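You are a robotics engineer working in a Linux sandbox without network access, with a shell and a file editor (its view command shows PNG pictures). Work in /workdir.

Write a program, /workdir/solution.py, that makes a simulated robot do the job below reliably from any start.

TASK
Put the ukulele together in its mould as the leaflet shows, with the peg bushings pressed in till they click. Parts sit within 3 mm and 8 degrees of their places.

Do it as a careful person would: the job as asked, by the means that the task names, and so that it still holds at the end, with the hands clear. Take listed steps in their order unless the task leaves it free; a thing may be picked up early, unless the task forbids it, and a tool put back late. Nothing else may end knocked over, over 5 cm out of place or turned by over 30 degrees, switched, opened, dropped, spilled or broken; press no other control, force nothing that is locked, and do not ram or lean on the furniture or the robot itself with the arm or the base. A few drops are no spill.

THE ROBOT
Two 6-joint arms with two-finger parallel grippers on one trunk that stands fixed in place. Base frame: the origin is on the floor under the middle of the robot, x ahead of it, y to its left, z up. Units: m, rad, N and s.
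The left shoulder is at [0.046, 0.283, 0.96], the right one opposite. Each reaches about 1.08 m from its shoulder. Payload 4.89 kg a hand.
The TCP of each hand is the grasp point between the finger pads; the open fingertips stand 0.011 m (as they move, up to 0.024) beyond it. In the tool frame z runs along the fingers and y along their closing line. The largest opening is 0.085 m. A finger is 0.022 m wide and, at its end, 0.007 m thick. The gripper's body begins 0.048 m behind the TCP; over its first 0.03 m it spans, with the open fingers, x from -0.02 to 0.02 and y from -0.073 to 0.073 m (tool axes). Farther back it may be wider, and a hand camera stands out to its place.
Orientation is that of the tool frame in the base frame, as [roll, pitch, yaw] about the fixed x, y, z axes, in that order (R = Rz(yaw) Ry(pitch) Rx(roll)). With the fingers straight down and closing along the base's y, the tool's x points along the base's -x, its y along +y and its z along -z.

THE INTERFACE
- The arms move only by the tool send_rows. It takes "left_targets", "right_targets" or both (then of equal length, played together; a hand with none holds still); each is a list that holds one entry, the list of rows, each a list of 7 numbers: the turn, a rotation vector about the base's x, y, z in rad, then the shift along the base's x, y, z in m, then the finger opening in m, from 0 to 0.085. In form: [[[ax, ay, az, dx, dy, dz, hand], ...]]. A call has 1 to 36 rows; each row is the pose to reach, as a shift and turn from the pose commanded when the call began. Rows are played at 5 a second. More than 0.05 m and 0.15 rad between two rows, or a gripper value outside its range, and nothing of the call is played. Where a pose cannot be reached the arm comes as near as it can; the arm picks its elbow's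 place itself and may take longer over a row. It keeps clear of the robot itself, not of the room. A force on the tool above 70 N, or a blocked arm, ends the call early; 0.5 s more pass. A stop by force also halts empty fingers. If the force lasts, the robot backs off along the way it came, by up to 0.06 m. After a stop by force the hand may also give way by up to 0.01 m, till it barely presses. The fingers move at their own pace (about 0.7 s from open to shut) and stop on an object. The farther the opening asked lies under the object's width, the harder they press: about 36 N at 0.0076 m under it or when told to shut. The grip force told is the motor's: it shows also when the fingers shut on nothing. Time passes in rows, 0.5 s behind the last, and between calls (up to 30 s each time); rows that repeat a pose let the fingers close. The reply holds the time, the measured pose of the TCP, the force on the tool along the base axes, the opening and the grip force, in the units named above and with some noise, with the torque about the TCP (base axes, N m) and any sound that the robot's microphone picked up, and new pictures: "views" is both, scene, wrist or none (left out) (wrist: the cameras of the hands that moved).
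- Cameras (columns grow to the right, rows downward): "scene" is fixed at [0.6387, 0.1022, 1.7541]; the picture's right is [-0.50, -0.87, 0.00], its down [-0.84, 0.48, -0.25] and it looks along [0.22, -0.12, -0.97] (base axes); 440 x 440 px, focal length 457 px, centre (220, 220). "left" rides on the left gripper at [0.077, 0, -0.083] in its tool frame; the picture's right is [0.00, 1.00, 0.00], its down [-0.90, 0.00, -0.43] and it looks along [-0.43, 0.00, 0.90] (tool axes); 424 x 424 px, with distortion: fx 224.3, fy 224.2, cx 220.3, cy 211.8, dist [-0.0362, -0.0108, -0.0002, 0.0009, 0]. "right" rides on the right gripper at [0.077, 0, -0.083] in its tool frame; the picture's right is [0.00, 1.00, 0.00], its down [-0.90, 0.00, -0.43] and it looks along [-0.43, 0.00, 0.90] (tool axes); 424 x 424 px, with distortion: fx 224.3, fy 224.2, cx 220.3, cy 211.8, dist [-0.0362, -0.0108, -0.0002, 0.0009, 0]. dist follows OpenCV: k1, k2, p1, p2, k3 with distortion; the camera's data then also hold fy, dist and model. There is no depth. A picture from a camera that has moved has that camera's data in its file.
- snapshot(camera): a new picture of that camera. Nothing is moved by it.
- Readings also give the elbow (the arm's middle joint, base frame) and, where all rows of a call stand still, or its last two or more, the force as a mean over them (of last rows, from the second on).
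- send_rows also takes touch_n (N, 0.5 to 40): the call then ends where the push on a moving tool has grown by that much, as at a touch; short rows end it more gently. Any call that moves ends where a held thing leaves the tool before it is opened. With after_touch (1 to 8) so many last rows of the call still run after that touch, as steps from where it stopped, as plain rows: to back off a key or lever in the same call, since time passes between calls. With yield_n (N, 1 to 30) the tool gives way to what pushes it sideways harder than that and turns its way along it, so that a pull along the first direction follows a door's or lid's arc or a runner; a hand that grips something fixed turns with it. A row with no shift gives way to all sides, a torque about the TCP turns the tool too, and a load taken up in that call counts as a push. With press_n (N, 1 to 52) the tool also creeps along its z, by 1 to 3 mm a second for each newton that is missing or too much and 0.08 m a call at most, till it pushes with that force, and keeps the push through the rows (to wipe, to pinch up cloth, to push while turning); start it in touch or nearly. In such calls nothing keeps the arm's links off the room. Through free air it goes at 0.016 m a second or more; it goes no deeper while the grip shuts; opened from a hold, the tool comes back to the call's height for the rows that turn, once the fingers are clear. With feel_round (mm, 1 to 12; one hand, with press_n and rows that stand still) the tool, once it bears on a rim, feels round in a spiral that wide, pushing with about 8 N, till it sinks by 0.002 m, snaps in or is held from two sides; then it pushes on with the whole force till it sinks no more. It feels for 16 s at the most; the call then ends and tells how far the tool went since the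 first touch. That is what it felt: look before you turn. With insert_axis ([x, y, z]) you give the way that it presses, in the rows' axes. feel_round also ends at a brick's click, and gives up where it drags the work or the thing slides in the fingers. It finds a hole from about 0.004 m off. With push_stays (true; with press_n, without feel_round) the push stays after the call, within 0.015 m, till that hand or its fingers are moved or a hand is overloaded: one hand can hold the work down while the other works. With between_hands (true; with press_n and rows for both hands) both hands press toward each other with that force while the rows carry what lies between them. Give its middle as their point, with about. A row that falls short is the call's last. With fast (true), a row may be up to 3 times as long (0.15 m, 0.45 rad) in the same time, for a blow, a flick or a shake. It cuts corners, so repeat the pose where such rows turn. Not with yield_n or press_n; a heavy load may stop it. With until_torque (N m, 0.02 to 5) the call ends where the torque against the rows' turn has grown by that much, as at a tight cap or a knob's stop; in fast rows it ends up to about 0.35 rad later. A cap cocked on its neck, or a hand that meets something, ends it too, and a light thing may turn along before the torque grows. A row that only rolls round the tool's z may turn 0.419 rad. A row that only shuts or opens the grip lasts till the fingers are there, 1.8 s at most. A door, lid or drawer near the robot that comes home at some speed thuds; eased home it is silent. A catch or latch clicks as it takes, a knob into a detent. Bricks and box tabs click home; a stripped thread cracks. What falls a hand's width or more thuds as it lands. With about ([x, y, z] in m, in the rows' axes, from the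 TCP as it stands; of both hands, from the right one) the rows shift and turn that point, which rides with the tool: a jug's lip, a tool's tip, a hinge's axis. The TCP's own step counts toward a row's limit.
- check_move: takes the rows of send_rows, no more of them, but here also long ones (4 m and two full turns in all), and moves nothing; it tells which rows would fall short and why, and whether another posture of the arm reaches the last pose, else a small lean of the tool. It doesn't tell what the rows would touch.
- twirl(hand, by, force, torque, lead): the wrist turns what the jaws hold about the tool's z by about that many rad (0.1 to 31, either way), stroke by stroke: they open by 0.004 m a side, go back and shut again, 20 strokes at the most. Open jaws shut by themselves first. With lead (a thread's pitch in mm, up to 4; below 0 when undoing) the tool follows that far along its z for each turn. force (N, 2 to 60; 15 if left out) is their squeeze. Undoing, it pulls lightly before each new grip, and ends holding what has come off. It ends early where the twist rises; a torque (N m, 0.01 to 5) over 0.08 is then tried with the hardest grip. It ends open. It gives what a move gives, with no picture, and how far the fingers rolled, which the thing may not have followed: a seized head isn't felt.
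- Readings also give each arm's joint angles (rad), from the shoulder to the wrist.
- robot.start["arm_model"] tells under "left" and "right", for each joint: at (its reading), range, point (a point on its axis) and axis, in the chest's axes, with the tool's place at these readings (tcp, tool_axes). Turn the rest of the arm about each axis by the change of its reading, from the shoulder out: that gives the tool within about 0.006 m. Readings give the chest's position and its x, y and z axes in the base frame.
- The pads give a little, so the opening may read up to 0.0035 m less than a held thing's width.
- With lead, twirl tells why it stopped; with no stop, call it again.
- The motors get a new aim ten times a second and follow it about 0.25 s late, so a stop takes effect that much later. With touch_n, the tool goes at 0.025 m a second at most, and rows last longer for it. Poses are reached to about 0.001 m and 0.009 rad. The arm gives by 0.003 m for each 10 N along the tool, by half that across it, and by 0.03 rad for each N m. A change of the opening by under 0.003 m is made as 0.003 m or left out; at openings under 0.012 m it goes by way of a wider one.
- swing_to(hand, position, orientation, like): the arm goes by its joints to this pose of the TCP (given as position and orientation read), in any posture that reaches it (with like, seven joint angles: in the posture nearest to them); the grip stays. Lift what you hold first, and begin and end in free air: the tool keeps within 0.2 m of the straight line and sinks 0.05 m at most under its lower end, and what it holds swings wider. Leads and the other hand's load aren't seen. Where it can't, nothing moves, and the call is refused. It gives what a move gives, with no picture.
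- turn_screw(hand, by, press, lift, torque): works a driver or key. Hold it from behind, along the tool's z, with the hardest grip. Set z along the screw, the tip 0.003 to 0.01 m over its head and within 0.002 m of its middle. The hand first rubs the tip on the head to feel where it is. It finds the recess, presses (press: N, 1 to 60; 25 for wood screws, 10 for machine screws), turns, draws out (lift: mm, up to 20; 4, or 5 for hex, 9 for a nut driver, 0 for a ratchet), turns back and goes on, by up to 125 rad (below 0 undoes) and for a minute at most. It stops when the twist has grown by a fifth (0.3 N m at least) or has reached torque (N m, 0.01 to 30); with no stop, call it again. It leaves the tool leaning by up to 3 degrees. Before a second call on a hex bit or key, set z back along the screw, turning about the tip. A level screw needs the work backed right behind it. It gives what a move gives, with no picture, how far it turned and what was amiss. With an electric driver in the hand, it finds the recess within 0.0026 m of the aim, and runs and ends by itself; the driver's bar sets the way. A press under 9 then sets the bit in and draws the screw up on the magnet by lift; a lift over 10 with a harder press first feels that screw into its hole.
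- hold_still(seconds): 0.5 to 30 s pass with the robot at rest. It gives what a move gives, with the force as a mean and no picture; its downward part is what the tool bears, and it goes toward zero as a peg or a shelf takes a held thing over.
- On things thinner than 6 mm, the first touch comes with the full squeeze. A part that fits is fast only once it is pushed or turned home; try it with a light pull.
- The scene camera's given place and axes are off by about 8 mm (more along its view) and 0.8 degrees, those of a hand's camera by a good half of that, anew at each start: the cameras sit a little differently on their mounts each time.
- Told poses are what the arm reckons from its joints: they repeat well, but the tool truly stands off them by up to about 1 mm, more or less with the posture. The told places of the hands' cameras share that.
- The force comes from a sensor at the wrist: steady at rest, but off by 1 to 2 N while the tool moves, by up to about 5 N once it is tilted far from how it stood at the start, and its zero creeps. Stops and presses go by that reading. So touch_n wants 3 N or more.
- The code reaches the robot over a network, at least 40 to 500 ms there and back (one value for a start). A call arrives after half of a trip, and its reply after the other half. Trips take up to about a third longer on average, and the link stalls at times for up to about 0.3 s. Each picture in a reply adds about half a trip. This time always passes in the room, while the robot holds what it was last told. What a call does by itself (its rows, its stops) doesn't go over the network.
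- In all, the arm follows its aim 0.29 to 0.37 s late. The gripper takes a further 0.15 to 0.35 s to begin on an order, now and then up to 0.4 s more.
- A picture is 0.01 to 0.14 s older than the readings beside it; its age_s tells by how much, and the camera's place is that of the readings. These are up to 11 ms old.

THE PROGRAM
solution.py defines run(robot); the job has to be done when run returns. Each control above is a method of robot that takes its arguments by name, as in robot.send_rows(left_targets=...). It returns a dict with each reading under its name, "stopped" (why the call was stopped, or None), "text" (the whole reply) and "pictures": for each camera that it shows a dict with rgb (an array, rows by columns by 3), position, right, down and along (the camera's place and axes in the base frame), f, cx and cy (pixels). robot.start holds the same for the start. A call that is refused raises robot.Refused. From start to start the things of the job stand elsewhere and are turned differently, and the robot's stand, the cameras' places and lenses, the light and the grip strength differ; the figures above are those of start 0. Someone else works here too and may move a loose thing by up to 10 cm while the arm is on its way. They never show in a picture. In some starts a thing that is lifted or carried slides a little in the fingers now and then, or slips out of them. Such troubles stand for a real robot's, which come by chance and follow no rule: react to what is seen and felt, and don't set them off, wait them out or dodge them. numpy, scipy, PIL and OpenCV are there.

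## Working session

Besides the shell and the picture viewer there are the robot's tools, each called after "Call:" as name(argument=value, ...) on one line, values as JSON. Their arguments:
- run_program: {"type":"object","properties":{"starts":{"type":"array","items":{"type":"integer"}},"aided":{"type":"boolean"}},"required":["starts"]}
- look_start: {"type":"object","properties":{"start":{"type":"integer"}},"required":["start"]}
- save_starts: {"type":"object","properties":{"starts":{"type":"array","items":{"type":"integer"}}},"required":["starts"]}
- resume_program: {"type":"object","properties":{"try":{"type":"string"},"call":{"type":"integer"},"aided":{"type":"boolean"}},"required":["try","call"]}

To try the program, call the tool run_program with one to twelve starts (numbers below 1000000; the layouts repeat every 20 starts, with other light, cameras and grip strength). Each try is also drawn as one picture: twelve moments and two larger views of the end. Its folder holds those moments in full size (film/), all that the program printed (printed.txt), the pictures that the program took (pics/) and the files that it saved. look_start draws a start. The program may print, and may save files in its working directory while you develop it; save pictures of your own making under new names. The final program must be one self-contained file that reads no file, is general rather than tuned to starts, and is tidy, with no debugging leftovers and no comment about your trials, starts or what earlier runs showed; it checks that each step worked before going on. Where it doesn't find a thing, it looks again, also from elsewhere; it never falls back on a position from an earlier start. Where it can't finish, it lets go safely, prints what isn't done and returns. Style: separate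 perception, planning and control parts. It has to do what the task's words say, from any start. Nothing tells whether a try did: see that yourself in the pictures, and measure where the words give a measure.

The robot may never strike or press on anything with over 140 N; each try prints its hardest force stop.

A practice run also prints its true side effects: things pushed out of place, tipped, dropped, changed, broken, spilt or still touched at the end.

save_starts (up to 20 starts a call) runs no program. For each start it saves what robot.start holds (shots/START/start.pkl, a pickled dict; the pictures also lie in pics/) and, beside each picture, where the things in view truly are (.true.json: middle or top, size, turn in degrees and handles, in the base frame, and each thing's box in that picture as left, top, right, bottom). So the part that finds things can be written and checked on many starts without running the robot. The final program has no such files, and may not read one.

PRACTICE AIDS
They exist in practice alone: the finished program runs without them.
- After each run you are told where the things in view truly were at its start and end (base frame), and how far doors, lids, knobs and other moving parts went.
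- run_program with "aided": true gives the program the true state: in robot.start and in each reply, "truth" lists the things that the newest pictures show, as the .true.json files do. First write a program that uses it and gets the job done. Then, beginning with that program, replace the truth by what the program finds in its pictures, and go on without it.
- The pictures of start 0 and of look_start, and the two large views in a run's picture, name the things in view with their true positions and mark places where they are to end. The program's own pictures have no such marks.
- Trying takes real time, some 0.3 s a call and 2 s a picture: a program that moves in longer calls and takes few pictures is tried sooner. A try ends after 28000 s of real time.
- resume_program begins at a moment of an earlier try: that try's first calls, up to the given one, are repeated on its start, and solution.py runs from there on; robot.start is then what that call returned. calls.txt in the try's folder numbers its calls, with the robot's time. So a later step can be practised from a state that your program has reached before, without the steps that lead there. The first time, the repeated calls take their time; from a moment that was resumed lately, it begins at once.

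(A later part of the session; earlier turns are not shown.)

```bash
cd /workdir/dev; cat src/e_kit.py src/d_hand.py
```

```text
@dataclass(eq=False)
class Pinch:
    """Where a part may be held (mm). Without a closing line it is round and any will do.

    'depth' is how far below the point the fingers reach, 'gap' how much wider they come.
    A part is put in only by a pinch that holds it 'steady'. In the fingers it is best
    seen at 'sight' degrees from its upright.
    """
    point: tuple
    closing: np.ndarray | None
    width: float
    depth: float = 0.0
    gap: float = 9.0
    cost: float = 0.0
    steady: bool = True
    sight: float = 0.0


@dataclass(eq=False)
class Kind:
    """The drawing of a part, with its underside at z = 0.

    'rests' are the heights (mm) above the bench at which it may stand, 'pocket' is how deep it
    stands in the tray, 'turns' the number of ways round that it fits (0: any) and 'grain' the
    mesh (mm) on which it is searched. 'slant' is how far (degrees) it may lie from level,
    and 'likeness' the share of its edges that has to show. It is laid out on its 'stand'.
    'falls' are the turns by which it may fall over; then it is held by its 'side_pinches'.
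    'in_hand', 'bare' and 'fallen' are its looks between the fingers, out of its pocket and on its side.
    """
    name: str
    shape: Shape
    pieces: list
    pinches: list = field(default_factory=list)
    rests: tuple = (0,)
    pocket: float = 0.0
    turns: int = 1
    grain: float = 3.0
    slant: float = 0.1
    likeness: float = 0.5
    stand: "Kind | None" = None
    falls: tuple = ()
    side_pinches: list = field(default_factory=list)
    in_hand: Shape | None = None
    bare: Shape | None = None
    fallen: Shape | None = None

    def __post_init__(self):
        self.corners = np.concatenate(self.pieces)
        self.middle = (self.corners.min(0) + self.corners.max(0)) / 2
        self.radius = np.linalg.norm(self.corners - self.middle, axis=1).max()
        self.lies = [turn(vector) for vector in (0 * Z, *self.falls)]
        self.is_round = any(pinch.closing is None for pinch in self.pinches)
        self.is_long = self.radius > 0.05

    def look(self, pose):
        """The edges that the part shows in this pose, whatever it lies on."""
        if pose.tilt < 0.7:
            return (self.bare or self.shape).on_any_ground
        return (self.fallen or Shape(Silhouette(self.pieces, EITHER, self.grain))).on_any_ground


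def mirrored(points):
    return np.r_[points, np.asarray(points)[::-1] * (1, -1)]


# The mould, the body, the soundboard and the neck share their x and y: x runs from the neck
# joint toward the tail.
WAIST = np.array([(0.55, 0), (0.71, 15), (1.87, 31.88), (4.93, 42.54), (12.63, 53.31), (25.27, 61.23),
                  (42, 64.15), (59.9, 61.59), (77.88, 55.55), (94.01, 52.26), (110.41, 55.45),
                  (130.38, 66.26), (152.04, 77.89), (178, 82.15), (202.09, 77.72), (220.28, 65.27),
                  (232.86, 46.37), (239.81, 22.25), (240.28, 0)]) * (1, -1)
HEAD = np.array([(-289.14, 0), (-285.5, 10.18), (-281.48, 20), (-276.96, 25.92), (-266, 28.06),
                 (-240, 27.83), (-217.96, 26.29), (-209.62, 24.26), (-204.59, 20)]) * (1, -1)
PEG_PLACES = [(x, y) for x in (-260.8, -223.85) for y in (15, -15)]
NOTCHES = [(42.88, 61), (178.81, 79)]
BRACE_SECTION = (7, 11.7)
NECK_DOWELS = (-170.62, -14.66)
PIN_ROW = (21, 7, -7, -21)
BOARD, NEST, REST, RIM = 12, 37.1, 51.7, 64.3
NECK_TOP, HEAD_TOP, BRIDGE_TOP = 52.1, 49.25, 8.5


def draw_mould():
    side, lining, inner = curve(WAIST, 3.0), curve(WAIST, 2.0), curve(WAIST, 7.5)
    outlines = [box(x, y, 16.5, 7.05, NEST, DARKER) for x, y in PEG_PLACES]
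    outlines += [
        box(-242.33, 0, 77.2, 60.5, NEST, LIGHTER, pitch=5, margin=4),
        Outline([(23.5, -45), (23.5, 45)], RIM, LIGHTER, closed=False, pitch=4),
        Outline([(227.5, 35), (227.5, -35)], RIM, LIGHTER, closed=False, pitch=4),
        *both_sides([(12.7, 0), (12.7, -9.7), (0, -7)], RIM, LIGHTER, pitch=1.5, margin=1.5)]
    for stretch in (lining[4:21], lining[25:60], lining[64:]):
        outlines += both_sides(stretch, RIM, LIGHTER, pitch=99)
    for x, y in NOTCHES:
        for cheek in ([(x - 3.75, -y), (x - 3.75, 4 - y)], [(x + 3.75, 4 - y), (x + 3.75, -y)]):
            outlines += both_sides(cheek, RIM, LIGHTER, pitch=1, margin=0.5)
    pieces = [block(-158, 0, 274, 71, 0, BOARD),
              prism(mirrored([(-21, -35), (-13, -84), (128, -94), (257, -94)]), 0, BOARD),
              block(-242.33, 0, 77.2, 60.5, BOARD, NEST), block(-159, 0, 24, 32, BOARD, REST),
              prism(mirrored(side[side[:, 0] < 24]), BOARD, RIM),
              prism(mirrored(side[side[:, 0] > 227]), BOARD, RIM)]
    for y in (-1, 1):
        pieces += [prism(np.r_[side[k:k + 5], inner[k:k + 5]] * (1, y), BOARD, RIM) for k in range(16, 80, 4)]
        pieces += [turned((7, BOARD), (7, 74), x=x, y=y * out) for x, out in ((11.5, 58), (95, 56.5), (221, 72))]
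    return Kind("mould", Shape(*outlines), pieces)


def draw_base_board():
    """What shows of the mould beside the neck."""
    return Shape(*both_sides([(-195, -35.2), (-23, -35.2)], BOARD, PALER, facing="none", pitch=4),
                 *both_sides([(-20.5, -40), (-14, -80)], BOARD, PALER, facing="none"),
                 *both_sides([(-11, -84.2), (20, -84.2)], BOARD, PALER, facing="none", pitch=3))


def draw_hollow():
    """The open body as it shows from afar: red inside its pale lining."""
    inner = curve(WAIST, 7.5, 36)
    inner = mirrored(inner[(inner[:, 0] > 23.5) & (inner[:, 0] < 228)])
    return Kind("body", Shape(Outline(inner, RIM, REDDER, pitch=9)), [prism(inner, 0, RIM)], grain=4)


def stand_pieces(span, length, height):
    """Two rails and the low bar that joins them."""
    return [block(x, 0, 10, length, 0, height) for x in (-span / 2, span / 2)] + [block(0, 0, span - 10, 18, 0, 4)]


def draw_soundboard():
    side = curve(WAIST)
    shape = Shape(ring(82.8, 0, 43.3, 2.5, DARKER, count=40),
                  *[ring(164.3, y, 4.8, 2.5, DARKER, count=10) for y in PIN_ROW],
                  *both_sides(side[3:], 2.5, LIGHTER, pitch=99, facing="none"),
                  *both_sides([(13.4, 0), (13.4, -10.56), (0, -7.75)], 2.5, LIGHTER, pitch=2, margin=1.5, facing="none"))
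    hole = np.array([82.8, 0])
    sectors = [np.r_[side[a:b + 1:3], side[[b]], hole + 21.5 * unit(side[[a, b]] - hole)]
               for a, b in ((0, 18), (18, 36), (36, 57), (57, 89))]
    pieces = [prism(sector * (1, y), 0, 2.5) for sector in sectors for y in (-1, 1)]

    def across_hole(places, cost, steady):
        spans = hole - mirrored(side[places])
        return [Pinch((*(hole - span / 2 - 10.5 * unit(span)), 1.25), np.r_[unit(span), 0], np.linalg.norm(span) - 21,
                      8, 12, cost, steady) for span in spans]

    pinches = across_hole(slice(8, 12), 0, True) + across_hole(slice(14, 48, 5), 5, False)
    riser = Kind("riser", Shape(), [piece - 4 * MM * X for piece in stand_pieces(147, 84, 12)])
    return Kind("soundboard", shape, pieces, pinches, rests=(12, 0), stand=riser)


def dowel(x, y, foot):
    """A round-topped locating pin."""
    sections = [(3 * np.cos(angle), foot + 3.2 + 1.5 * np.sin(angle)) for angle in (0, 0.4, 0.8, 1.2, 1.5)]
    return Silhouette([turned((3, foot), *sections, x=x, y=y)], -REDDER, 0.8)


def draw_neck_top():
    """What the fretboard is lined up with."""
    return Shape(*[dowel(x, 0, NECK_TOP) for x in NECK_DOWELS],
                 *both_sides([(-190, -18.08), (-5, -22.4)], NECK_TOP, REDDER, facing="none", pitch=8))


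def draw_neck():
    head = curve(HEAD, count=30)
    shape = Shape(*[ring(x, y, 8.3, HEAD_TOP, DARKER) for x, y in PEG_PLACES],
                  *[dowel(x, 0, NECK_TOP) for x in NECK_DOWELS],
                  *both_sides([(-190, -18.06), (0, -22.54), (0, -6), (12.07, -8.5), (12.07, 0)], NECK_TOP, REDDER,
                              facing="none", pitch=3),
                  *both_sides(head, HEAD_TOP, REDDER, facing="none", pitch=99))
    pieces = [prism(mirrored(head[::3]), 37, HEAD_TOP), block(-197.3, 0, 3.6, 35, NECK_TOP, NECK_TOP + 3),
              prism(mirrored([(-205, -18), (0, -22.54)]), 32, NECK_TOP),
              block(-20, 0, 40, 43, 0, NECK_TOP), block(6, 0, 12, 17, 0, NECK_TOP)]
    pinches = [Pinch((x, 0, NECK_TOP - 6), Y, 45 + x * 0.047, 10, 14) for x in (-115, -100)]
    cradle = [block(-21.5, 0, 24, 66, 0, 37), *[block(-21.5, y, 24, 11, 0, 46) for y in (-27.5, 27.5)]]
    return Kind("neck", shape, pieces, pinches, slant=0.4, stand=Kind("cradle", Shape(), cradle))


def draw_fretboard():
    corners = mirrored([(-114.5, -17.96), (114.5, -23.51)])
    shape = Shape(Outline(corners, 4.7, REDDER, facing="none", pitch=4),
                  *[ring(x, 0, 4.6, 4.7, LIGHTER, count=10) for x in (-35.67, -6.63, 31.15, 81.22)],
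                  *[ring(x, 0, 3.5, 4.7, DARKER, count=8) for x in (-95.3, 60.68)])
    pinches = [Pinch((x, 0, 3), Y, 41.5 + x * 0.048, 3.2, 12, abs(x) / 40) for x in (0, -20, 20)]
    marks = np.linspace(*corners[:2], 9)
    slices = [prism(mirrored(marks[k:k + 2]), 0, 5) for k in range(8)]
    return Kind("fretboard", shape, slices, pinches, rests=(12, 0), grain=2,
                stand=Kind("riser", Shape(), stand_pieces(140, 29, 12)))


def draw_bridge():
    body = block(0, 0, 24, 70, 0, BRIDGE_TOP)
    shape = Shape(Silhouette([body], REDDER, 2.5), box(-6, 0, 3.53, 50.7, BRIDGE_TOP, DARKER, pitch=3),
                  *[ring(5.55, y, 5.1, BRIDGE_TOP, DARKER - REDDER, count=10) for y in PIN_ROW],
                  *[ring(0, y, 3.5, BRIDGE_TOP, DARKER - REDDER, count=8) for y in (-30, 30)])
    pinches = [Pinch((0, 0, 5.5), X, 24, 4.2), Pinch((0, 0, 5.5), Y, 70, 4.2)]
    return Kind("bridge", shape, [body], pinches, rests=(0, 14), grain=1.5, falls=(Y * np.pi / 2, -Y * np.pi / 2, Y * np.pi),
                side_pinches=[Pinch((x, 0, 4.25), Y, 70, steady=False) for x in (-8, 0, 8)])


def draw_bar(name, width, length, height, pinch):
    body = block(0, 0, width, length, 0, height)
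    return Kind(name, Shape(Silhouette([body], PALER, width / 2.5)), [body], [pinch], rests=(11, 0), pocket=3, turns=2,
                grain=1.2, falls=(Y * np.pi / 2,), side_pinches=[Pinch((0, 0, height - 3), Y, length, steady=False)],
                in_hand=Shape(Silhouette([body], EITHER, width / 8)))


def draw_brace(name, length):
    width, height = BRACE_SECTION
    body = block(0, 0, width, length, 0, height)
    sides = np.array([X, -X, Z, -Z])
    faces = [Silhouette([body[(body - body.mean(0)) @ side > 0]], PALER, 2.5) for side in sides]

    def nearest_face(eye):
        return faces[np.argmax(sides @ eye)](eye)

    places = [y for y in np.arange(-60, 61, 10) if abs(y) < length / 2 - 12]
    pinches = [Pinch((0, y, z), closing, across, depth, cost=abs(y) / 20, steady=abs(y) < 25)
               for y in places for z, closing, across, depth in ((8, X, width, 5), (height / 2, Z, height, 2.6))]
    shape = Shape(nearest_face, Silhouette([body], WARMER, 5))
    slices = [block(0, y, width, length / 8, 0, height) for y in (np.arange(8) - 3.5) * length / 8]
    return Kind(name, shape, slices, pinches, rests=(8, 4, 0), turns=2, grain=2, slant=0.4, falls=(Y * np.pi / 2,),
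                in_hand=Shape(Silhouette([body], EITHER, 0.9)), fallen=shape)


def draw_peg():
    pieces = [block(0, 0, 16, 6.4, 0, 14.8), turned((13.1, 15.2), (13.1, 26.2)), turned((5, 26.2), (5, 49.7))]
    gleam = [block(0, 0, 14.3, 5.5, 0, 13.8), turned((11.4, 14.4), (11.4, 25.7)), turned((2.8, 25.7), (2.8, 50))]
    shape = Shape(Silhouette(pieces[1:], EITHER), ring(0, 0, 13.1, 26.2, WARMER), ring(0, 0, 3, 49.7, LIGHTER, count=8))
    in_hand = Shape(arc_toward_eye(ring(0, 0, 13, 26.2, EITHER, count=32), -0.75),
                    Silhouette([turned((4.9, 26.2), (4.9, 48.2), (3.6, 48.8))], EITHER, 0.9))
    return Kind("tuning peg", shape, pieces, [Pinch((0, 0, 20), None, 13.1, 7)], rests=(5,), pocket=9, turns=2,
                grain=1.2, falls=(X * np.pi / 2, Y * np.pi / 2), in_hand=in_hand,
                bare=Shape(Silhouette(pieces, EITHER), *shape.outlines[1:]), fallen=Shape(Silhouette(gleam, EITHER)),
                side_pinches=[Pinch((0, 0, 42), X, 5), Pinch((0, 0, 42), Y, 5)])


def draw_bushing():
    pieces = [turned((7.8, 0), (7.8, 6.8)), turned((12.4, 6.8), (12.4, 9.7))]
    shape = Shape(Silhouette(pieces, PALER), ring(0, 0, 5.6, 9.7, DARKER, count=12))
    return Kind("peg bushing", shape, pieces, [Pinch((0, 0, 8.2), None, 12.4, 3.5, 7)], rests=(14, 0), turns=0, grain=1.2,
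                falls=(X * 71 * DEG, unit(X + Y) * np.pi),
                side_pinches=[Pinch((0, 0, 8.2), X, 12.4, steady=False), Pinch((0, 0, 2.5), X, 7.8, steady=False)])


def draw_pin():
    egg = [(7.8 * np.sqrt(1 - t * t), 25.5 + 5.5 * t) for t in (-0.85, -0.7, -0.4, 0, 0.4, 0.7, 0.88)]
    pieces = [turned((2.4, 0), (4, 1.3), (4.5, 21)), turned(*egg)]
    shape = Shape(Silhouette(pieces, DARKER), ring(0, 0, 2.8, 30.3, LIGHTER, count=8))
    return Kind("bridge pin", shape, pieces, [Pinch((0, 0, 25.5), None, 7.8, 5, sight=28)], rests=(4,), pocket=10, turns=0,
                grain=1.0, falls=(X * 86 * DEG,), in_hand=Shape(Silhouette(pieces, EITHER, 0.7)),
                side_pinches=[Pinch((0, 0, 25.5), X, 7.8, sight=28), Pinch((0, 0, 5), X, 4.2, steady=False)])


def draw_tray():
    posts = [(x, 18) for x in (38, 74, 110, 146)]
    shape = Shape(box(0, 0, 341, 68, 14, np.array([0, -1.0, 1.0]), pitch=8, facing="none"),
                  *[ring(x, y, 4.5, 20, WARMER, count=8) for x, y in posts])
    return Kind("tray", shape, [block(0, 0, 341, 68, 0, 14), *[turned((5, 14), (5, 21), x=x, y=y) for x, y in posts]], grain=2)


def draw_rack():
    shape = Shape(*[box(x, 0, 10, 56, 8, REDDER, pitch=3) for x in (-40, 40)],
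                  *both_sides([(-33, -9), (33, -9)], 4, WARMER, pitch=4))
    return Kind("rack", shape, stand_pieces(80, 56, 8), turns=2, grain=2, likeness=0.3)


MOULD, HOLLOW, TRAY, RACK = draw_mould(), draw_hollow(), draw_tray(), draw_rack()
SOUNDBOARD, NECK, FRETBOARD, BRIDGE = draw_soundboard(), draw_neck(), draw_fretboard(), draw_bridge()
SHORT_BRACE, LONG_BRACE = BRACES = draw_brace("short brace", 122), draw_brace("long brace", 158)
PEG, BUSHING, PIN = draw_peg(), draw_bushing(), draw_pin()
NUT = draw_bar("nut", 4.8, 35.5, 9.5, Pinch((0, 0, 7.3), X, 4.8, 3))
SADDLE = draw_bar("saddle", 3, 49.6, 11.3, Pinch((0, 0, 8.8), X, 3, 3.6))


@dataclass(eq=False)
class Step:
    """One part's way into its host. All heights are in millimetres.

    The part meets its host at 'entry' above its seat, where its 'keys' have to be within
    'play' of their places. It may be let go as 'early' above its seat; with a 'drop' it is let
    go at least that high, and falls home. Once seated, it hides up to 'sunk'.
    A 'lead_in' lists the (x, z) by which it passes its seat on the way down, and 'nudge' is the force (N)
    that helps it over a rim. It is sighted from its 'views': a step back, and steps along the host's x and y.
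    """
    kind: Kind
    host: Kind
    place: tuple
    entry: float
    keys: list
    play: float = 0.25
    early: float = 0.0
    drop: float = 0.0
    sunk: float = 0.0
    lead_in: tuple = ()
    views: tuple = ((22, 0, 0),)
    nudge: float = 8.0
    landmarks: Shape | None = None

    @property
    def seat(self):
        return Pose(np.array(self.place) * MM)


def leaflet():
    """The steps in the order of the leaflet."""
    steps = [Step(kind, MOULD, (x, 0, RIM - 11.7), 11.7, [(0, -y), (0, y)], play=0.4, early=1, sunk=11)
             for kind, (x, y) in zip(BRACES, NOTCHES)]
    steps += [Step(SOUNDBOARD, MOULD, (0, 0, RIM), 9.7, [(10, 0), (220, 0)], play=0.45, early=3.5)]
    steps += [Step(PEG, MOULD, (x, y, NEST - 10.1), 10.1, [(-7, 0), (7, 0)], early=4.5, sunk=10.1)
              for x, y in PEG_PLACES]
    steps += [Step(NECK, MOULD, (0, 0, RIM + 2.5 - NECK_TOP), NECK_TOP, [(6, 0)], play=0.4,
                   lead_in=((-1.6, 42), (-0.4, 29)), nudge=0, landmarks=draw_base_board())]
    steps += [Step(BUSHING, NECK, (x, y, HEAD_TOP - 6.8), 19.6, [(0, 0)], play=0.3, early=9, drop=9, sunk=6.8)
              for x, y in PEG_PLACES]
    steps += [Step(FRETBOARD, NECK, (-75.33, 0, NECK_TOP), 4.7, [(-95, 0), (61, 0)], play=0.3,
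                   views=((130, 0, -36), (22, 0, -36)), landmarks=draw_neck_top()),
              Step(BRIDGE, SOUNDBOARD, (158.75, 0, 2.5), 4.5, [(0, -30), (0, 30)]),
              Step(NUT, NECK, (-192.7, 0, NECK_TOP), 5, [(0, -15), (0, 15)], early=1.5, sunk=3,
                   views=((42, 0, 0),)),
              Step(SADDLE, BRIDGE, (-6, 0, BRIDGE_TOP - 5), 5, [(0, -24), (0, 24)], early=0.5, sunk=5,
                   views=((60, 0, 0),))]
    steps += [Step(PIN, BRIDGE, (5.55, y, BRIDGE_TOP - 22.3), 22.3, [(0, 0)], early=16, drop=8, sunk=22.3,
                   views=((15, 26, 0),))
              for y in PIN_ROW]
    return steps


# The gripper, in its tool frame.
CAMERA_MOUNT = Pose([0.0769, 0, -0.0834], [[0, -0.9026, -0.4305], [1, 0, 0], [0, -0.4305, 0.9026]])
WIDEST = 0.085
FINGER_WIDTH = 0.022


def fingertip(opening):
    """How far the fingertips stand beyond the TCP; they swing forward as they close."""
    return np.sqrt(0.0575 ** 2 - (0.037 - (WIDEST - opening) / 2) ** 2) - 0.033


def hand_pieces(opening):
    """The gripper as convex pieces: fingers, their links, the body and the camera."""
    y, tip = opening / 2 / MM, fingertip(opening) / MM
    sections = [
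        (11, [(y, tip), (y + 7, tip), (y + 7, tip - 38), (y, tip - 38)]),
        (8, [(y + 7, tip - 4), (y + 13, tip - 8), (y + 16, tip - 38), (y + 2, tip - 38)]),
        (14, [(y + 2, tip - 36), (y + 14, tip - 36), (y + 31, tip - 48), (y + 31, tip - 57), (y + 2, tip - 52)]),
        (20, [(y + 1, tip - 42), (y + 8, tip - 38), (y + 15, tip - 45), (21, -78), (6, -74)]),
        (14, [(y + 20, tip - 47), (y + 31, tip - 48), (58 + y / 4, -62 - y / 2), (58 + y / 4, -95), (28, -90)]),
    ]
    pieces = [np.array([(x, side * a, b) for x in (-half, half) for a, b in corners]) * MM
              for half, corners in sections for side in (-1, 1)]
    return pieces + [block(0, 0, 62, 32, -80, -58), turned((76, -63), (76, -190))]


CAMERA_HOUSING = block(70, 0, 64, 56, -135, -70)


def finger_edges(opening):
    """The edges of the fingers that show in the hand's own camera."""
    y, tip = opening / 2 / MM, fingertip(opening) / MM
    lines = []
    for side in (-1, 1):
        for a, b, outward, tint, count in [
                ((-11, 0.08, -7), (-11, 0.08, -30), -X, DARKER, 8),
                ((-5, -0.12, -0.38), (4, -0.12, -0.38), Z, DARKER, 5),
                ((11, 1.43, -8), (11, 1.43, -33), -Y, LIGHTER, 8),
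                ((11, 6.64, -18), (11, 6.64, -33), Y, LIGHTER, 8),
                ((11, 2.5, -37.5), (11, 5.8, -37.5), -Z, LIGHTER, 4)]:
            mirror = np.array([1, side, 1])
            lines.append(line(np.add(a, (0, y, tip)) * mirror, np.add(b, (0, y, tip)) * mirror,
                              outward * mirror, tint, count))
    return Shape(*lines)


def ahead(tool):
    """The level direction that is up in the picture of the tool's camera."""
    return unit(cross(Z, tool.R[:, 1]))


def way_out(tool):
    """The steepest way up between the pads."""
    return unit(Z - tool.R[:, 1] * tool.R[2, 1])
```

```bash
cd /workdir/dev; cat src/s_arm.py src/i_astray.py; cat d1.py; cat b7.py; cat rec.py
```

```text
# ======================================================================================
# Control
# ======================================================================================

class Trouble(Exception):
    """A step did not go as planned."""


class Arm:
    """One arm with its gripper and camera. If it 'holds' a part, 'held_at' is the pose at which it last had it."""

    def __init__(self, robot, side):
        self.robot, self.side = robot, side
        self.offset = np.zeros(3)
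        self.model = Kinematics(robot.start, side)
        self.read(robot.start)
        self.mount = self.told_mount = self.pose.inv @ told_pose(robot.start["pictures"][side])
        self.aim, self.asked = self.pose, min(self.opening, WIDEST)
        self.holds, self.held_at, self.free_moves = False, self.pose, 0
        self.dice = np.random.default_rng(0)

    def correct(self, offset):
        """Adds the offset to all readings, so that both arms agree on where things are."""
        self.offset = self.offset + offset
        self.pose, self.aim = self.pose.shifted(offset), self.aim.shifted(offset)

    def read(self, reply):
        R = Rotation.from_euler("xyz", reply[f"{self.side}_orientation"]).as_matrix()
        self.pose = Pose(reply[f"{self.side}_position"] + self.offset, R)
        self.opening = reply[f"{self.side}_gripper_width"]
        self.force = np.array(reply[f"{self.side}_force"])
        self.reply = reply

    def play(self, poses, **options):
        """Sends the poses as rows. Returns why the arm stopped early, or None."""
        for first in range(0, len(poses), 36):
            part = poses[first:first + 36]
            rows = [[*map(float, turn_vector(pose.R @ self.aim.R.T)), *map(float, pose.p - self.aim.p),
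                     float(self.asked)] for pose in part]
            try:
                self.read(self.robot.send_rows(**{f"{self.side}_targets": [rows]}, **options))
            except self.robot.Refused as refusal:
                raise Trouble(f"a move was refused: {refusal}") from refusal
            stopped = self.reply["stopped"]
            if not stopped and "out of reach" in self.reply["text"] and self.pose.apart(part[-1])[0] > 3 * MM:
                stopped = "the arm fell short"
            if stopped and "row's line" in stopped:
                way = unit(part[-1].p - self.aim.p)
                self.aim = self.aim.shifted(way * (way @ (self.pose.p - self.aim.p)))
            else:
                self.aim = self.pose if stopped or "press_n" in options else part[-1]
            if stopped or "press_n" in options:
                self.free_moves = 0
            is_parted = "left the tool" in (stopped or "")
            if is_parted or self.opening > 1.2 * MM:
                self.held_at = self.pose
            if self.holds and (is_parted or self.opening < 1.2 * MM):
                self.holds = False
                raise Trouble("the part slipped out of the fingers")
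            if is_parted:
                nearest = np.argmin([np.dot(self.pose.apart(pose), (1, 0.3)) for pose in part])
                return self.play(poses[first + nearest:], **options)
            if stopped:
                return stopped
        return None

    def move(self, poses, rest=1):
        """Moves through free air. Where the arm comes to rest shows what it truly aims at."""
        stopped = self.play(poses + poses[-1:] * rest)
        if stopped:
            raise Trouble(stopped)
        distance, angle = self.aim.apart(self.pose)
        self.free_moves = 1 if distance > 1.3 * MM or angle > 0.7 * DEG else min(self.free_moves + 1, 8)
        self.aim = self.aim.toward(self.pose, 1 / self.free_moves)

    def go(self, target, pace=0.03):
        self.move(straight(self.aim, target, pace))

    def sidle(self, target):
        """Goes to a pose near by: up, across and down."""
        level = max(self.aim.p[2], target.p[2])
        first, last = self.aim.at_height(level), target.at_height(level)
        rise = straight(self.aim, first, 0.008) + [first] if level > self.aim.p[2] + MM else []
        sink = [last] + straight(last, target, 0.012) if level > target.p[2] + 3 * MM else [target]
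        self.move(rise + straight(first, last, 0.02) + sink)

    def bulk(self, load=()):
        """Points on the hand, as wide as it is and as it will be, and on what it holds."""
        openings = {round(self.opening / MM), round(max(self.asked, self.opening * bool(len(load))) / MM)}
        return np.concatenate([*(part for opening in openings for part in hand_cloud(opening)),
                               np.reshape(load, (-1, 3))])

    def fly(self, target, relief):
        """Takes the empty hand to the target, well over everything."""
        self.move(high_route(self.model, relief, self.aim, target, self.bulk()))

    def settle(self, target, keys, play, along=None):
        """Brings the keys, points in the tool frame, within play of their places, seen from above.

        The motors stop anywhere within half a millimetre of their aim, so the arm steps aside
        and back till it stops well. With 'along', only the miss in that direction counts.
        """
        counted = np.diag([1.0, 1, 0]) if along is None else np.outer(along, along)
        for attempt in range(8):
            misses = (self.pose(keys) - target(keys)) @ counted
            allowed = play * (1 + attempt / 8)
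            if np.linalg.norm(misses, axis=1).max() < allowed:
                return
            if np.linalg.norm(misses - misses.mean(0), axis=1).max() > 0.55 * allowed:
                spin = -np.sign(self.model.posture(target)[5]) * self.dice.uniform(0.015, 0.03)
                self.move([Pose(target.p, turn(Z * spin) @ target.R), target], rest=0)
            else:
                aim = Pose(target(keys).mean(0) - self.pose.R @ keys.mean(0), self.aim.R)
                aside = heading(self.dice.uniform(0, 2 * np.pi)) if along is None else along * self.dice.choice((-1, 1))
                self.move([aim.shifted(aside * self.dice.uniform(1.5, 2.5) * MM), aim], rest=0)

    def feel(self, step, force=3.0, pace=0.004):
        """Moves by step till the tool meets something. Returns whether it did."""
        stopped = self.play(straight(self.aim, self.aim.shifted(step), pace), touch_n=force)
        if stopped and "as much as was asked" not in stopped:
            raise Trouble(stopped)
        return bool(stopped)

    def push(self, force, rows, end=None):
        """Presses straight down for so many rows, and meanwhile turns to the end pose. Returns what was heard."""
        end = (end or self.aim).at_height(self.aim.p[2])
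        self.play([self.aim.toward(end, (k + 1) / rows) for k in range(rows)], press_n=force, insert_axis=[0, 0, -1])
        self.aim = end.at_height(self.pose.p[2])
        return self.reply.get("heard") or ""

    def ease_off(self):
        """Takes back a push, which leaves the arm aiming deeper than it stands."""
        self.push(1, 9)

    def feel_round(self, width_mm, force=8.0):
        """Searches for a hole from where the tool bears on its rim."""
        self.play([self.aim] * 2, press_n=force, feel_round=width_mm, insert_axis=[0, 0, -1])

    def fingers(self, opening):
        self.asked, self.holds = float(np.clip(opening, 0, WIDEST)), self.holds and not opening
        self.play([self.aim] * 2)

    def loosen(self):
        """Opens the fingers just enough to let go."""
        self.fingers(max(self.opening + RELEASE_GAP, 0.012))

    def look(self):
        shot = self.robot.snapshot(camera=self.side)["pictures"][self.side]
        self.pose = told_pose(shot).shifted(self.offset) @ self.told_mount.inv
        picture = Picture(shot, None, self.pose, self.opening)
        picture.aim(self.mount)
        return picture


# How well a part that is found anew has to match: plainly, surely, and at the least.
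PLAIN, SURE, LIKELY = 0.88, 0.73, 0.58


def middle_over_origin(kind, pose):
    return pose.shifted(-pose(kind.middle) * (1, 1, 0))


def climb(pictures, kind, pose, earlier):
    """Raises and tilts a pose, in ever smaller steps, toward where the part shows best."""
    middle = pose(kind.middle)
    reach, tilt = 0.012 + kind.radius / 5, min(0.3, 0.014 / kind.radius)
    near = Search(pictures, kind, middle - reach, middle + reach, earlier)
    for scale in (1, 1, 0.5, 0.25):
        pivot = pivot_of(kind, pose)
        twists = np.array(list(product((0,), (0,), *[(0, -1, 1)] * 3, (0,)))) * (0, 0, 0.007, tilt, tilt, 0) * scale
        stances = [middle_over_origin(kind, pivot.nudged(twist) @ pivot.inv @ pose) for twist in twists]
        pose = near.best(stances, yaws=np.array([0, -0.3, 0.3]) * tilt * scale, anyhow=True)[0][1]
    return pose


def likeness(pictures, thing):
    """How well a thing shows, as a mean over the pictures that have it in view."""
    shape = thing.shape if thing.astray else thing.shape.on_any_ground
    shares = [agreement(picture, shape, thing.pose) for picture in pictures if picture.view_of(thing.middle)]
    return sum(shares) / max(len(shares), 1.5)


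def is_borne(kind, pose, ground, slack, sunk=0.0):
    """Whether a part in this pose neither floats over the ground nor sticks in it."""
    points = pose(part_cloud(kind))
    return (ground.clearance(points, 3) < slack
            and np.percentile(points[:, 2] - ground.height(points), 20) > -slack - sunk)


def leanings(kind):
    """The turns in which a part may lie with one end propped up."""
    sizes = np.ptp(kind.corners, axis=0)
    signs = (1,) if kind.turns == 2 and not kind.is_round else (1, -1)
    for R, sign in product(kind.lies, signs):
        along = R[:, sizes.argmax()]
        for rise in np.arange(0.013, min(0.6 * sizes.max(), 0.075), 0.014) if abs(along[2]) < 0.5 else ():
            yield turn(unit(cross(Z, along)) * sign * np.arcsin(rise / sizes.max())) @ R


def sightings(pictures, kind, bench, low, high, count, leaning=False):
    """Poses between two corners in which a part may lie or lean, on any side and on any level, best first."""
    for picture, other in product(pictures, bench.things):
        if other.kind is kind:
            picture.hide(other.pose, kind.pieces)
    ground = bench.relief()
    top = ground.height(np.stack(np.meshgrid(*map(np.arange, low[:2], high[:2], (0.005, 0.005))), -1)).max()
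    levels = np.arange(bench.floor, min(top + 0.006, bench.floor + 0.074), 0.0067)
    search = Search(pictures, kind, low, high, bench.album)
    found = []
    for R in leanings(kind) if leaning else kind.lies:
        stances = [standing(kind, level, R) for level in levels[::1 + leaning]]
        stances = [stance for stance in stances if stance(kind.middle)[2] < top + 0.03]
        found += search.best(stances, 2 * count, anyhow=True) if stances else []
    return [pose for _, pose in sorted(found, key=lambda entry: -entry[0])
            if is_borne(kind, pose, ground, 0.008 + kind.radius / 4)][:count]


def rolled_level(kind, pose):
    """A round part's pose, rolled about its axis so that its x is level, or a peg's y if that is nearer."""
    if kind.is_round and abs(pose.R[2, 2]) < 0.97:
        return pose @ Pose(R=turn(Z * wrap(bearing(pose.R[2]) - np.pi / 2, np.pi / 2 if kind.turns else 2 * np.pi)))
    return pose


def laid_flat(kind, pose, ground):
    """The pose, squared to the nearest way in which the part can lie and set on the ground."""
    up = max((lie[2] for lie in kind.lies), key=lambda up: up @ pose.R[2])
    R = pose.R @ turn_between(up, pose.R[2])
    pose = Pose(pose(kind.middle) - R @ kind.middle, R)
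    points = pose(part_cloud(kind))
    under = points[points[:, 2] < points[:, 2].min() + 2 * MM]
    return pose.shifted(Z * (np.percentile(ground.height(under), 80) - points[:, 2].min()))


def rediscover(pictures, kind, bench, around, seat, reach, leaning=False):
    """The likeliest place of a part that has come to lie anyhow near a point, as (score, thing).

    What shows in the album already is taken for the bench's own. Only near its seat may it stick in something.
    """
    ground, low, high = bench.relief(), around - reach, around + reach
    starts = sightings(pictures, kind, bench, low, high, 5, leaning)
    guesses = [(0.08, Thing(kind, pose)) for pose in spot(pictures, kind, bench, low, high, 2, bench.album)]
    for start in starts + [seat] * bool(np.all(np.abs(seat(kind.middle) - around) < reach)):
        views, before = (best_views(group, start(kind.middle)) for group in (pictures, bench.album))

        def fitted(pose, prior):
            pose = refit(kind.look(pose), pose, pivot_of(kind, pose), views, prior, (3, 2, 1.5, 1.5))[0]
            spins = np.arange(0, 180, 8) * DEG if kind is PEG and pose.tilt < 0.2 else [0]
            things = [Thing(kind, rolled_level(kind, pose @ Pose(R=turn(Z * spin))), astray=True) for spin in spins]
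            return max(things, key=lambda thing: likeness(views, thing))

        free = fitted(climb(views, kind, start, before), sureness(2, 2, 4, 3))
        guesses += [(0, free), *((0.06, fitted(laid_flat(kind, pose, ground), sureness(3, 0.4, 0.2, 5)))
                                 for pose in (start, free.pose))]
    best, found = 0.0, None
    for bonus, thing in guesses:
        views, before = (best_views(group, thing.middle) for group in (pictures, bench.album))
        score = bonus + likeness(views, thing) - max(0.0, likeness(before, thing) - 0.3)
        sunk = 0.025 if np.linalg.norm(thing.middle - seat(kind.middle)) < 0.018 else kind.pocket * MM * (not thing.astray)
        if score > best and is_borne(kind, thing.pose, ground, 3.5 * MM, sunk):
            best, found = score, thing
    return best, found


def best_find(*search):
    """As rediscover, but unless the part plainly lies flat it may also lean on something."""
    flat = rediscover(*search)
    return flat if flat[0] > PLAIN else max(flat, rediscover(*search, leaning=True), key=lambda entry: entry[0])
# synthetic fallen parts: plans
exec(open('/workdir/dev/cs.py').read())
import time
rng=np.random.default_rng(int(sys.argv[2]))
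def scene(k):
    job=loadjob(sys.argv[1]); b=job.bench
    for step in STEPS[:k]:
        host,thing=b.of_kind(step.host,True)[0],b.of_kind(step.kind,False)[0]
        thing.pose,thing.seated=host.pose@step.seat,True
    step=STEPS[k]; return job,b,step,b.of_kind(step.host,True)[0],b.of_kind(step.kind,False)[0]
for k in map(int,sys.argv[3:]):
    job,b,step,host,thing=scene(k); kind=step.kind; home=thing.middle; seat=host.pose@step.seat; ground=b.relief(without=thing)
    for trial in range(10):
        while True:
            p=home+(seat(kind.middle)-home)*rng.uniform(0,1)+rng.normal(0,.025,3)
            R=turn(Z*rng.uniform(0,7))@kind.lies[rng.integers(1 if kind in (PEG,PIN) else 0,len(kind.lies))]
            pose=Pose(p-R@kind.middle,R); pts=pose(part_cloud(kind)); h=ground.height(pts,1)
            if np.ptp(h)<.001: break
        thing.pose=rolled_level(kind,pose.shifted(Z*(h.max()-pts[:,2].min()))); thing.astray=True
        txt='%s @uv%s'%(pd(thing),(b.mould.inv(thing.middle)*1e3).round())
        for hop in range(4):
            t=time.time(); P=Planner(b,job.models,thing,step,host.pose); plan=P.direct(thing.pose)
            if plan: txt+=' | DIRECT %s %s %.0fs'%(plan.side,gd(plan.grip,plan.goal),time.time()-t); break
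            plan=P.detour()
            if not plan: txt+=' | NONE %.0fs'%(time.time()-t); break
            txt+=' | via %s %s up%s %.0fs'%(plan.side,gd(plan.grip,thing.pose),plan.goal.R[2].round(1),time.time()-t); thing.pose=plan.goal
        print(k,txt,flush=True)
from b1 import *
base=loadjob('/workdir/runs/016_start22/state02.pkl')
def setup(s):
    st=pickle.load(open(f'/workdir/shots/{s}/start.pkl','rb')); models={k:Kinematics(st,k) for k in ('left','right')}
    for m in models.values(): m.floor=.74
    b=Bench(base.bench.mould); b.things=[t for t in base.bench.things if t.kind not in BRACES]
    for n,t in braces(s).items():
        K=KINDS[n]; R=turn(Z*t['yaw']*DEG)
        if t['tilt']==90: R=R@turn(Y*np.pi/2)
        elif t['tilt']: R=R@turn(X*t['tilt']*DEG*(-1 if t['centre'][1]>.114 else 1))
        b.things.append(Thing(K,Pose(np.array(t['centre'])-R@K.middle,R)))
    return b,models
def gd(g,pose):
    T=pose@g.tool; return '%s y%d w%d lean%.0f az%.0f'%('A' if T.R[2,0]>0 else 'B',g.pinch.point[1],g.pinch.width,np.degrees(np.arccos(-T.R[2,2])),np.degrees(bearing(T.R[:,2])))
if __name__=='__main__':
  for s in range(20):
    b,models=setup(s); row=f'{s}'
    for step in leaflet()[:2]:
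        th=b.of_kind(step.kind,False)[0]; t0=time.time(); p=Planner(b,models,th,step,b.mould).plan(); t1=time.time(); S=plan_stroke(b,models['left'],th)
        row+=f' | {p and p.side} {t1-t0:.1f}s '+('None' if S is None else 'lean%.0f az%.0f'%(np.degrees(np.arccos(-S[0].R[2,2])),np.degrees(bearing(S[0].R[:,2]))))
        th.pose=b.mould@step.seat; th.seated=True
    print(row)
  b,models=setup(2)
  for step in leaflet()[:2]:
    th=b.of_kind(step.kind,False)[0]
    for flat in (0,1):
      for yaw in (18,26):
        R=turn(Z*yaw*DEG)@turn(Y*np.pi/2*flat); th.pose=standing(th.kind,b.floor,R).shifted(np.array([.963,.359,0])-R[:,1]*(th.kind.radius-.028))
        t0=time.time(); p=Planner(b,models,th,step,b.mould).plan()
        print(th.kind.name,flat,yaw,p and (p.side,gd(p.fetch or p.grip,th.pose),gd(p.grip,p.seat)),'%.1fs'%(time.time()-t0))
    th.pose=b.mould@step.seat; th.seated=True


# ---- dev: recorder, state, overlays
import pickle, time, traceback, os, sys
from PIL import Image, ImageDraw
np.set_printoptions(suppress=True, linewidth=200, precision=2)
class Recorder:
    def __init__(self, robot, base=0):
        self.robot, self.start, self.Refused, self.log, self.base, self.t = robot, robot.start, robot.Refused, [], base, 0
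    def __getattr__(self, name):
        def call(**kw):
            reply = getattr(self.robot, name)(**kw)
            self.log.append((name, kw, reply)); self.t = reply.get('t', self.t)
            extra = [l for l in reply['text'].split('\n') if not l.startswith(('t:', 'left', 'right', 'chest')) and l.strip()]
            extra = [l for l in extra if 'as much as was asked' not in l and 'picture' not in l.lower()]
            if extra and name != 'snapshot': say('   !', ' '.join(extra)[:300])
            return reply
        return call
    @property
    def n(self): return self.base + len(self.log)
    def save(self):
        pickle.dump((self.start, self.log), open('log.pkl', 'wb'))
OUT = []; ROBOT = [None]
def say(*a):
    line = ' '.join(str(x) for x in a); OUT.append(line); open('trace.txt', 'a').write(line + '\n')
KINDS = {k.name: k for k in Bench.SEARCH_ORDER + [MOULD, NECK.stand]}
KINDS['riser'], KINDS['riser2'] = SOUNDBOARD.stand, FRETBOARD.stand
def pack(o):
    if isinstance(o, Kind): return ('#kind', 'riser2' if o is FRETBOARD.stand else o.name)
    if isinstance(o, Picture): return ('#album', {k: pack(v) for k, v in o.__dict__.items() if k not in ('log', 'rgb')}, o.rgb.astype(np.uint8))
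    if isinstance(o, Recorder): return ('#robot',)
    if type(o).__name__ in ('Pose', 'Arm', 'Kinematics', 'Bench', 'Thing', 'Job'):
        return ('#obj', type(o).__name__, {k: pack(v) for k, v in o.__dict__.items() if k not in ('reply', 'hold')})
    if isinstance(o, dict): return {pack(k): pack(v) for k, v in o.items()}
    if isinstance(o, list): return [pack(v) for v in o]
    return o
def unpack(o, robot):
    if isinstance(o, tuple) and o and isinstance(o[0], str) and o[0].startswith('#'):
        if o[0] == '#kind': return KINDS[o[1]]
        if o[0] == '#robot': return robot
        if o[0] == '#album':
            x = object.__new__(Picture); x.__dict__.update(unpack(o[1], robot)); x.rgb = np.float32(o[2]); x.log = np.log(cv2.GaussianBlur(x.rgb, (0, 0), 0.6) + 12); return x
        x = object.__new__(globals()[o[1]]); x.hold = None; x.free_moves = 0; x.holds = x.astray = False
        x.__dict__.update({k: unpack(v, robot) for k, v in o[2].items()})
        if o[1] == 'Bench' and not hasattr(x, 'homes'):
            old = x.things; x.__init__(x.mould); x.things = []
            for t in old: x.add(t) if not t.seated else x.things.append(t)
        if o[1] == 'Job':
            x.models = {s: a.model for s, a in x.arms.items()}
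            for m in x.models.values(): m.floor = x.bench.floor
        return x
    if isinstance(o, dict): return {unpack(k, robot): unpack(v, robot) for k, v in o.items()}
    if isinstance(o, list): return [unpack(v, robot) for v in o]
    return o
FITS = []
def overlay_image(pic, shape, pose, size=330):
    placed = pic.camera.inv @ pose; e = shape(placed.inv.p); al = pic.pixels(placed(e.point))
    al = al[np.all((al > 0) & (al < 424), 1)]
    e = e.only(pic.shows(pic.pixels(placed(e.point)))); at = np.zeros((0, 2)); ok = []
    if len(e.point):
        at, n = pic.normals(e, placed); off, w = pic.find_edges(at, n, e.tint, 1.5); ok = (abs(off) < .8) & (w > .2)
    if not len(al): al = np.array([[0, 0], [423, 423.]])
    c, r = (al.min(0) + al.max(0)) / 2, max(np.ptp(al, axis=0).max() / 2 + 8, 26); s = size / (2 * r)
    M = np.array([[s, 0, size / 2 - s * c[0]], [0, s, size / 2 - s * c[1]]])
    o = cv2.warpAffine(pic.rgb, M, (size, size), flags=cv2.INTER_CUBIC)
    im = Image.fromarray((255 * (np.clip(o, 0, 255) / 255) ** .7).astype(np.uint8)); d = ImageDraw.Draw(im)
    for p, k in zip(at @ M[:, :2].T + M[:, 2], ok): d.ellipse([p[0] - 1, p[1] - 1, p[0] + 1, p[1] + 1], fill=(0, 255, 255) if k else (255, 0, 255))
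    return im
_refit = refit
def refit(shape, pose, pivot, pictures, prior, spans=(4, 2.5, 1.5, 1.5), start=None):
    out, fit = _refit(shape, pose, pivot, pictures, prior, spans, start)
    who = sys._getframe(1).f_code.co_name
    if who.startswith(('measure', 'relocate')):
        say('  ', who, fit.values * 1e3, 'm%.2f a%.2f n%d' % (fit.match, agreement(pictures[-1], shape, out), fit.seen))
        for pic in pictures:
            im = overlay_image(pic, shape, out); ImageDraw.Draw(im).text((2, 2), '%s %.2f' % (who, fit.match), fill='yellow'); FITS.append(im)
    return out, fit
def flush(name):
    if FITS:
        M = Image.new('RGB', (330 * min(len(FITS), 5), 330 * ((len(FITS) + 4) // 5)))
        for k, im in enumerate(FITS): M.paste(im, (330 * (k % 5), 330 * (k // 5)))
        M.save(name + '.png'); FITS.clear()
_feel, _settle, _fingers = Arm.feel, Arm.settle, Arm.fingers
def feel(self, step, force=3.0, pace=0.004):
    p = self.pose; r = _feel(self, step, force, pace)
    say('   feel', force, 'asked %.1f' % (step[2] * 1e3), 'went', (self.pose.p - p.p) * 1e3, r, 'F', self.force, 'w', self.opening, *['h %.2f' % (1e3 * (self.pose(hand_cloud(8)[0])[:, 2].min() - s(BUSHING.corners)[:, 2].max())) for s in ROBOT[1:]]); return r
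def settle(self, target, keys, play, along=None):
    n = self.robot.n; _settle(self, target, keys, play, along)
    say('   settle', self.robot.n - n, ((self.pose(keys) - target(keys)) * 1e3).ravel())
def fingers(self, opening):
    _fingers(self, opening); say('   fingers', round(opening * 1e3, 1), self.opening * 1e3, 'F', self.force)
Arm.feel, Arm.settle, Arm.fingers = feel, settle, fingers
def begin(robot, state=None):
    robot = ROBOT[0] = Recorder(robot)
    if state:
        n, o = pickle.load(open(state, 'rb')); robot.base = n
        return robot, unpack(o, robot)
    job = Job(robot); job.survey()
    say('missing', [k.name for k in Bench.SEARCH_ORDER if job.bench.missing(k)])
    return robot, job
def checkpoint(robot, job, k):
    pickle.dump((robot.n, pack(job)), open('state%02d.pkl' % k, 'wb'))
_round = Arm.feel_round
def feel_round(self, *a, **k):
    p = self.pose; t = self.robot.t; _round(self, *a, **k); say('   round', a, 'went', (self.pose.p - p.p) * 1e3, 'F', self.force, 'dt %.1f' % (self.robot.t - t))
Arm.feel_round = feel_round
_push = Arm.push
def push(self, *a, **k):
    p = self.pose; r = _push(self, *a, **k); say('   push', a[:2], 'went', (self.pose.p - p.p) * 1e3, 'F', self.force, r); return r
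Arm.push = push
_lower = Job.lower
def lower(self, step, seat, width):
    r = _lower(self, step, seat, width); say('   lower', r, seat.inv(self.hold.pose.p) * 1e3); return r
Job.lower = lower

def gd(g, pose):
    T = pose @ g.tool; return '%s %s w%d lean%.0f az%.0f' % ('A' if T.R[2, 0] > 0 else 'B', np.round(g.tool.inv(g.point)[0] * 1e3) if g.cost else np.round(g.pinch.point[:2]), g.pinch.width, np.degrees(np.arccos(-T.R[2, 2])), np.degrees(bearing(T.R[:, 2])))
def pd(t): return '%s %s yaw%.1f up%s' % (t.kind.name, (t.middle * 1e3).round(1), np.degrees(bearing(t.pose.R[:, 1])) - 90, t.pose.R[2].round(2))
_fit = Job.fit
def fit(self, step, thing, host, plan):
    say('  plan', plan.side, pd(thing), '|', gd(plan.fetch or plan.grip, thing.pose), '|', gd(plan.grip, plan.goal), 'call', self.robot.n); _fit(self, step, thing, host, plan)
Job.fit = fit
_ferry, _shove = Job.ferry, Job.shove
def td(T): return 'lean%.0f az%.0f' % (np.degrees(np.arccos(-T.R[2, 2])), np.degrees(bearing(T.R[:, 2])))
def ferry(self, arm, brace, plan):
    say('  ferry', pd(brace), td(plan.tool), 'roll%.0f' % np.degrees(np.arcsin(abs(plan.tool.R[2, 1]))), 'call', self.robot.n); _ferry(self, arm, brace, plan)
def shove(self, arm, brace, poses):
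    say('  shove', pd(brace), td(poses[0]), (poses[-1].p - poses[0].p) * 1e3, 'call', self.robot.n); _shove(self, arm, brace, poses)
Job.ferry, Job.shove = ferry, shove
_sight = Job.sight
def sight(self):
    before = self.hold.pose; kind = self.hold.thing.kind; arm = self.hold.arm
    try: return _sight(self)
    finally:
        after = self.hold.pose; T = [t for t in self.robot.log[-1][2].get('truth', []) if kind.name.split()[-1] in t['name']]
        m0, m1 = before(kind.middle), after(kind.middle); T = sorted(T, key=lambda t: np.linalg.norm(t['centre'] - m0))[:1]
        say('   sight moved', (m1 - m0) * 1e3, np.degrees(turn_vector(after.R @ before.R.T)), *[('truth', np.round((t['centre'] - m1) * 1e3, 1).tolist(), t['tilt'], round(np.degrees(after.tilt))) for t in T])
Job.sight = sight

CASES = []
_look = Arm.look
def look(self):
    p = _look(self); p.call = len(self.robot.log) - 1; return p
Arm.look = look
def frozen(o):
    if isinstance(o, Picture): return ('#pic', getattr(o, 'call', None), pack(o.camera), pack(o.tool), o.opening, np.packbits(o.clear))
    if isinstance(o, Step): return ('#step', o.kind.name, o.place)
    if isinstance(o, list): return [frozen(v) for v in o]
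    if isinstance(o, Shape) or callable(o) and not isinstance(o, Pose): return None
    return pack(o)
def cased(f):
    def g(*a):
        n = len(CASES); args = [frozen(v) for v in a]; r = f(*a); CASES.append((f.__name__, STEP[0], args, pack(r))); return r
    g.__name__ = f.__name__; return g
STEP = [0]
measure_held, measure_host, measure_seated, relocate = map(cased, (measure_held, measure_host, measure_seated, relocate))
_save = Recorder.save
def save(self):
    _save(self); pickle.dump(CASES, open('cases.pkl', 'wb'))
Recorder.save = save
def truth_of(robot, kind, near):
    T = [t for m, _, r in robot.log[-6:] if m == 'snapshot' for t in r.get('truth', []) if kind.name.split()[-1] in t['name'].split()[-1]]
    return [(np.round(np.array(t['centre']) * 1e3).tolist(), t['yaw'], t['tilt']) for t in sorted(T, key=lambda t: np.linalg.norm((t['centre'] - near)[:2]))[:1]]
_rediscover = rediscover
def rediscover(pictures, kind, bench, around, seat, reach, leaning=False):
    t0 = time.process_time(); r = _rediscover(pictures, kind, bench, around, seat, reach, leaning)
    say('   found %.2f' % r[0], r[1] and pd(r[1]), r[1] and r[1].astray, 'TRUTH', truth_of(ROBOT[0], kind, r[1].middle if r[1] else around), 'around', around * 1e3, 'cpu %.0f' % (time.process_time() - t0), 'call', ROBOT[0].n)
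    if r[1]:
        im = overlay_image(pictures[0], r[1].shape, r[1].pose); ImageDraw.Draw(im).text((2, 2), 'found %.2f' % r[0], fill='yellow'); FITS.append(im)
    return r
_pinch = Job.pinch
def pinch(self, arm, *a):
    _pinch(self, arm, *a); self.robot.pinched = (self.robot.t, arm.pose.p)
Job.pinch = pinch
_let_go = Job.let_go
def let_go(self, planner):
    t, p = self.robot.__dict__.get('pinched', (0, 0)); arm = self.arms[self.working]
    if self.hold and not self.hold.arm.holds: say('  SLIP', planner.kind.name, 'after %.1f s' % (self.robot.t - t), (arm.held_at.p - p) * 1e3, 'call', self.robot.n)
    return _let_go(self, planner)
Job.let_go = let_go
_detour = Planner.detour
def detour(self):
    t0 = time.process_time(); plan = _detour(self)
    say('  detour', pd(self.thing), plan and (plan.side, gd(plan.grip, self.thing.pose), gd(plan.grip, plan.goal), pd(Thing(self.kind, plan.goal))), 'cpu %.0f' % (time.process_time() - t0)); return plan
Planner.detour = detour
_rock = Job.rock_in
def rock_in(self, step, seat, short):
    r = _rock(self, step, seat, short); say('   rock', r, seat.inv(self.hold.pose.p) * 1e3); return r
Job.rock_in = rock_in
_press_home = Job.press_home
def press_home(self, arm, seat):
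    ROBOT[1:] = [seat]
    try: _press_home(self, arm, seat)
    finally: del ROBOT[1:]
Job.press_home = press_home
```

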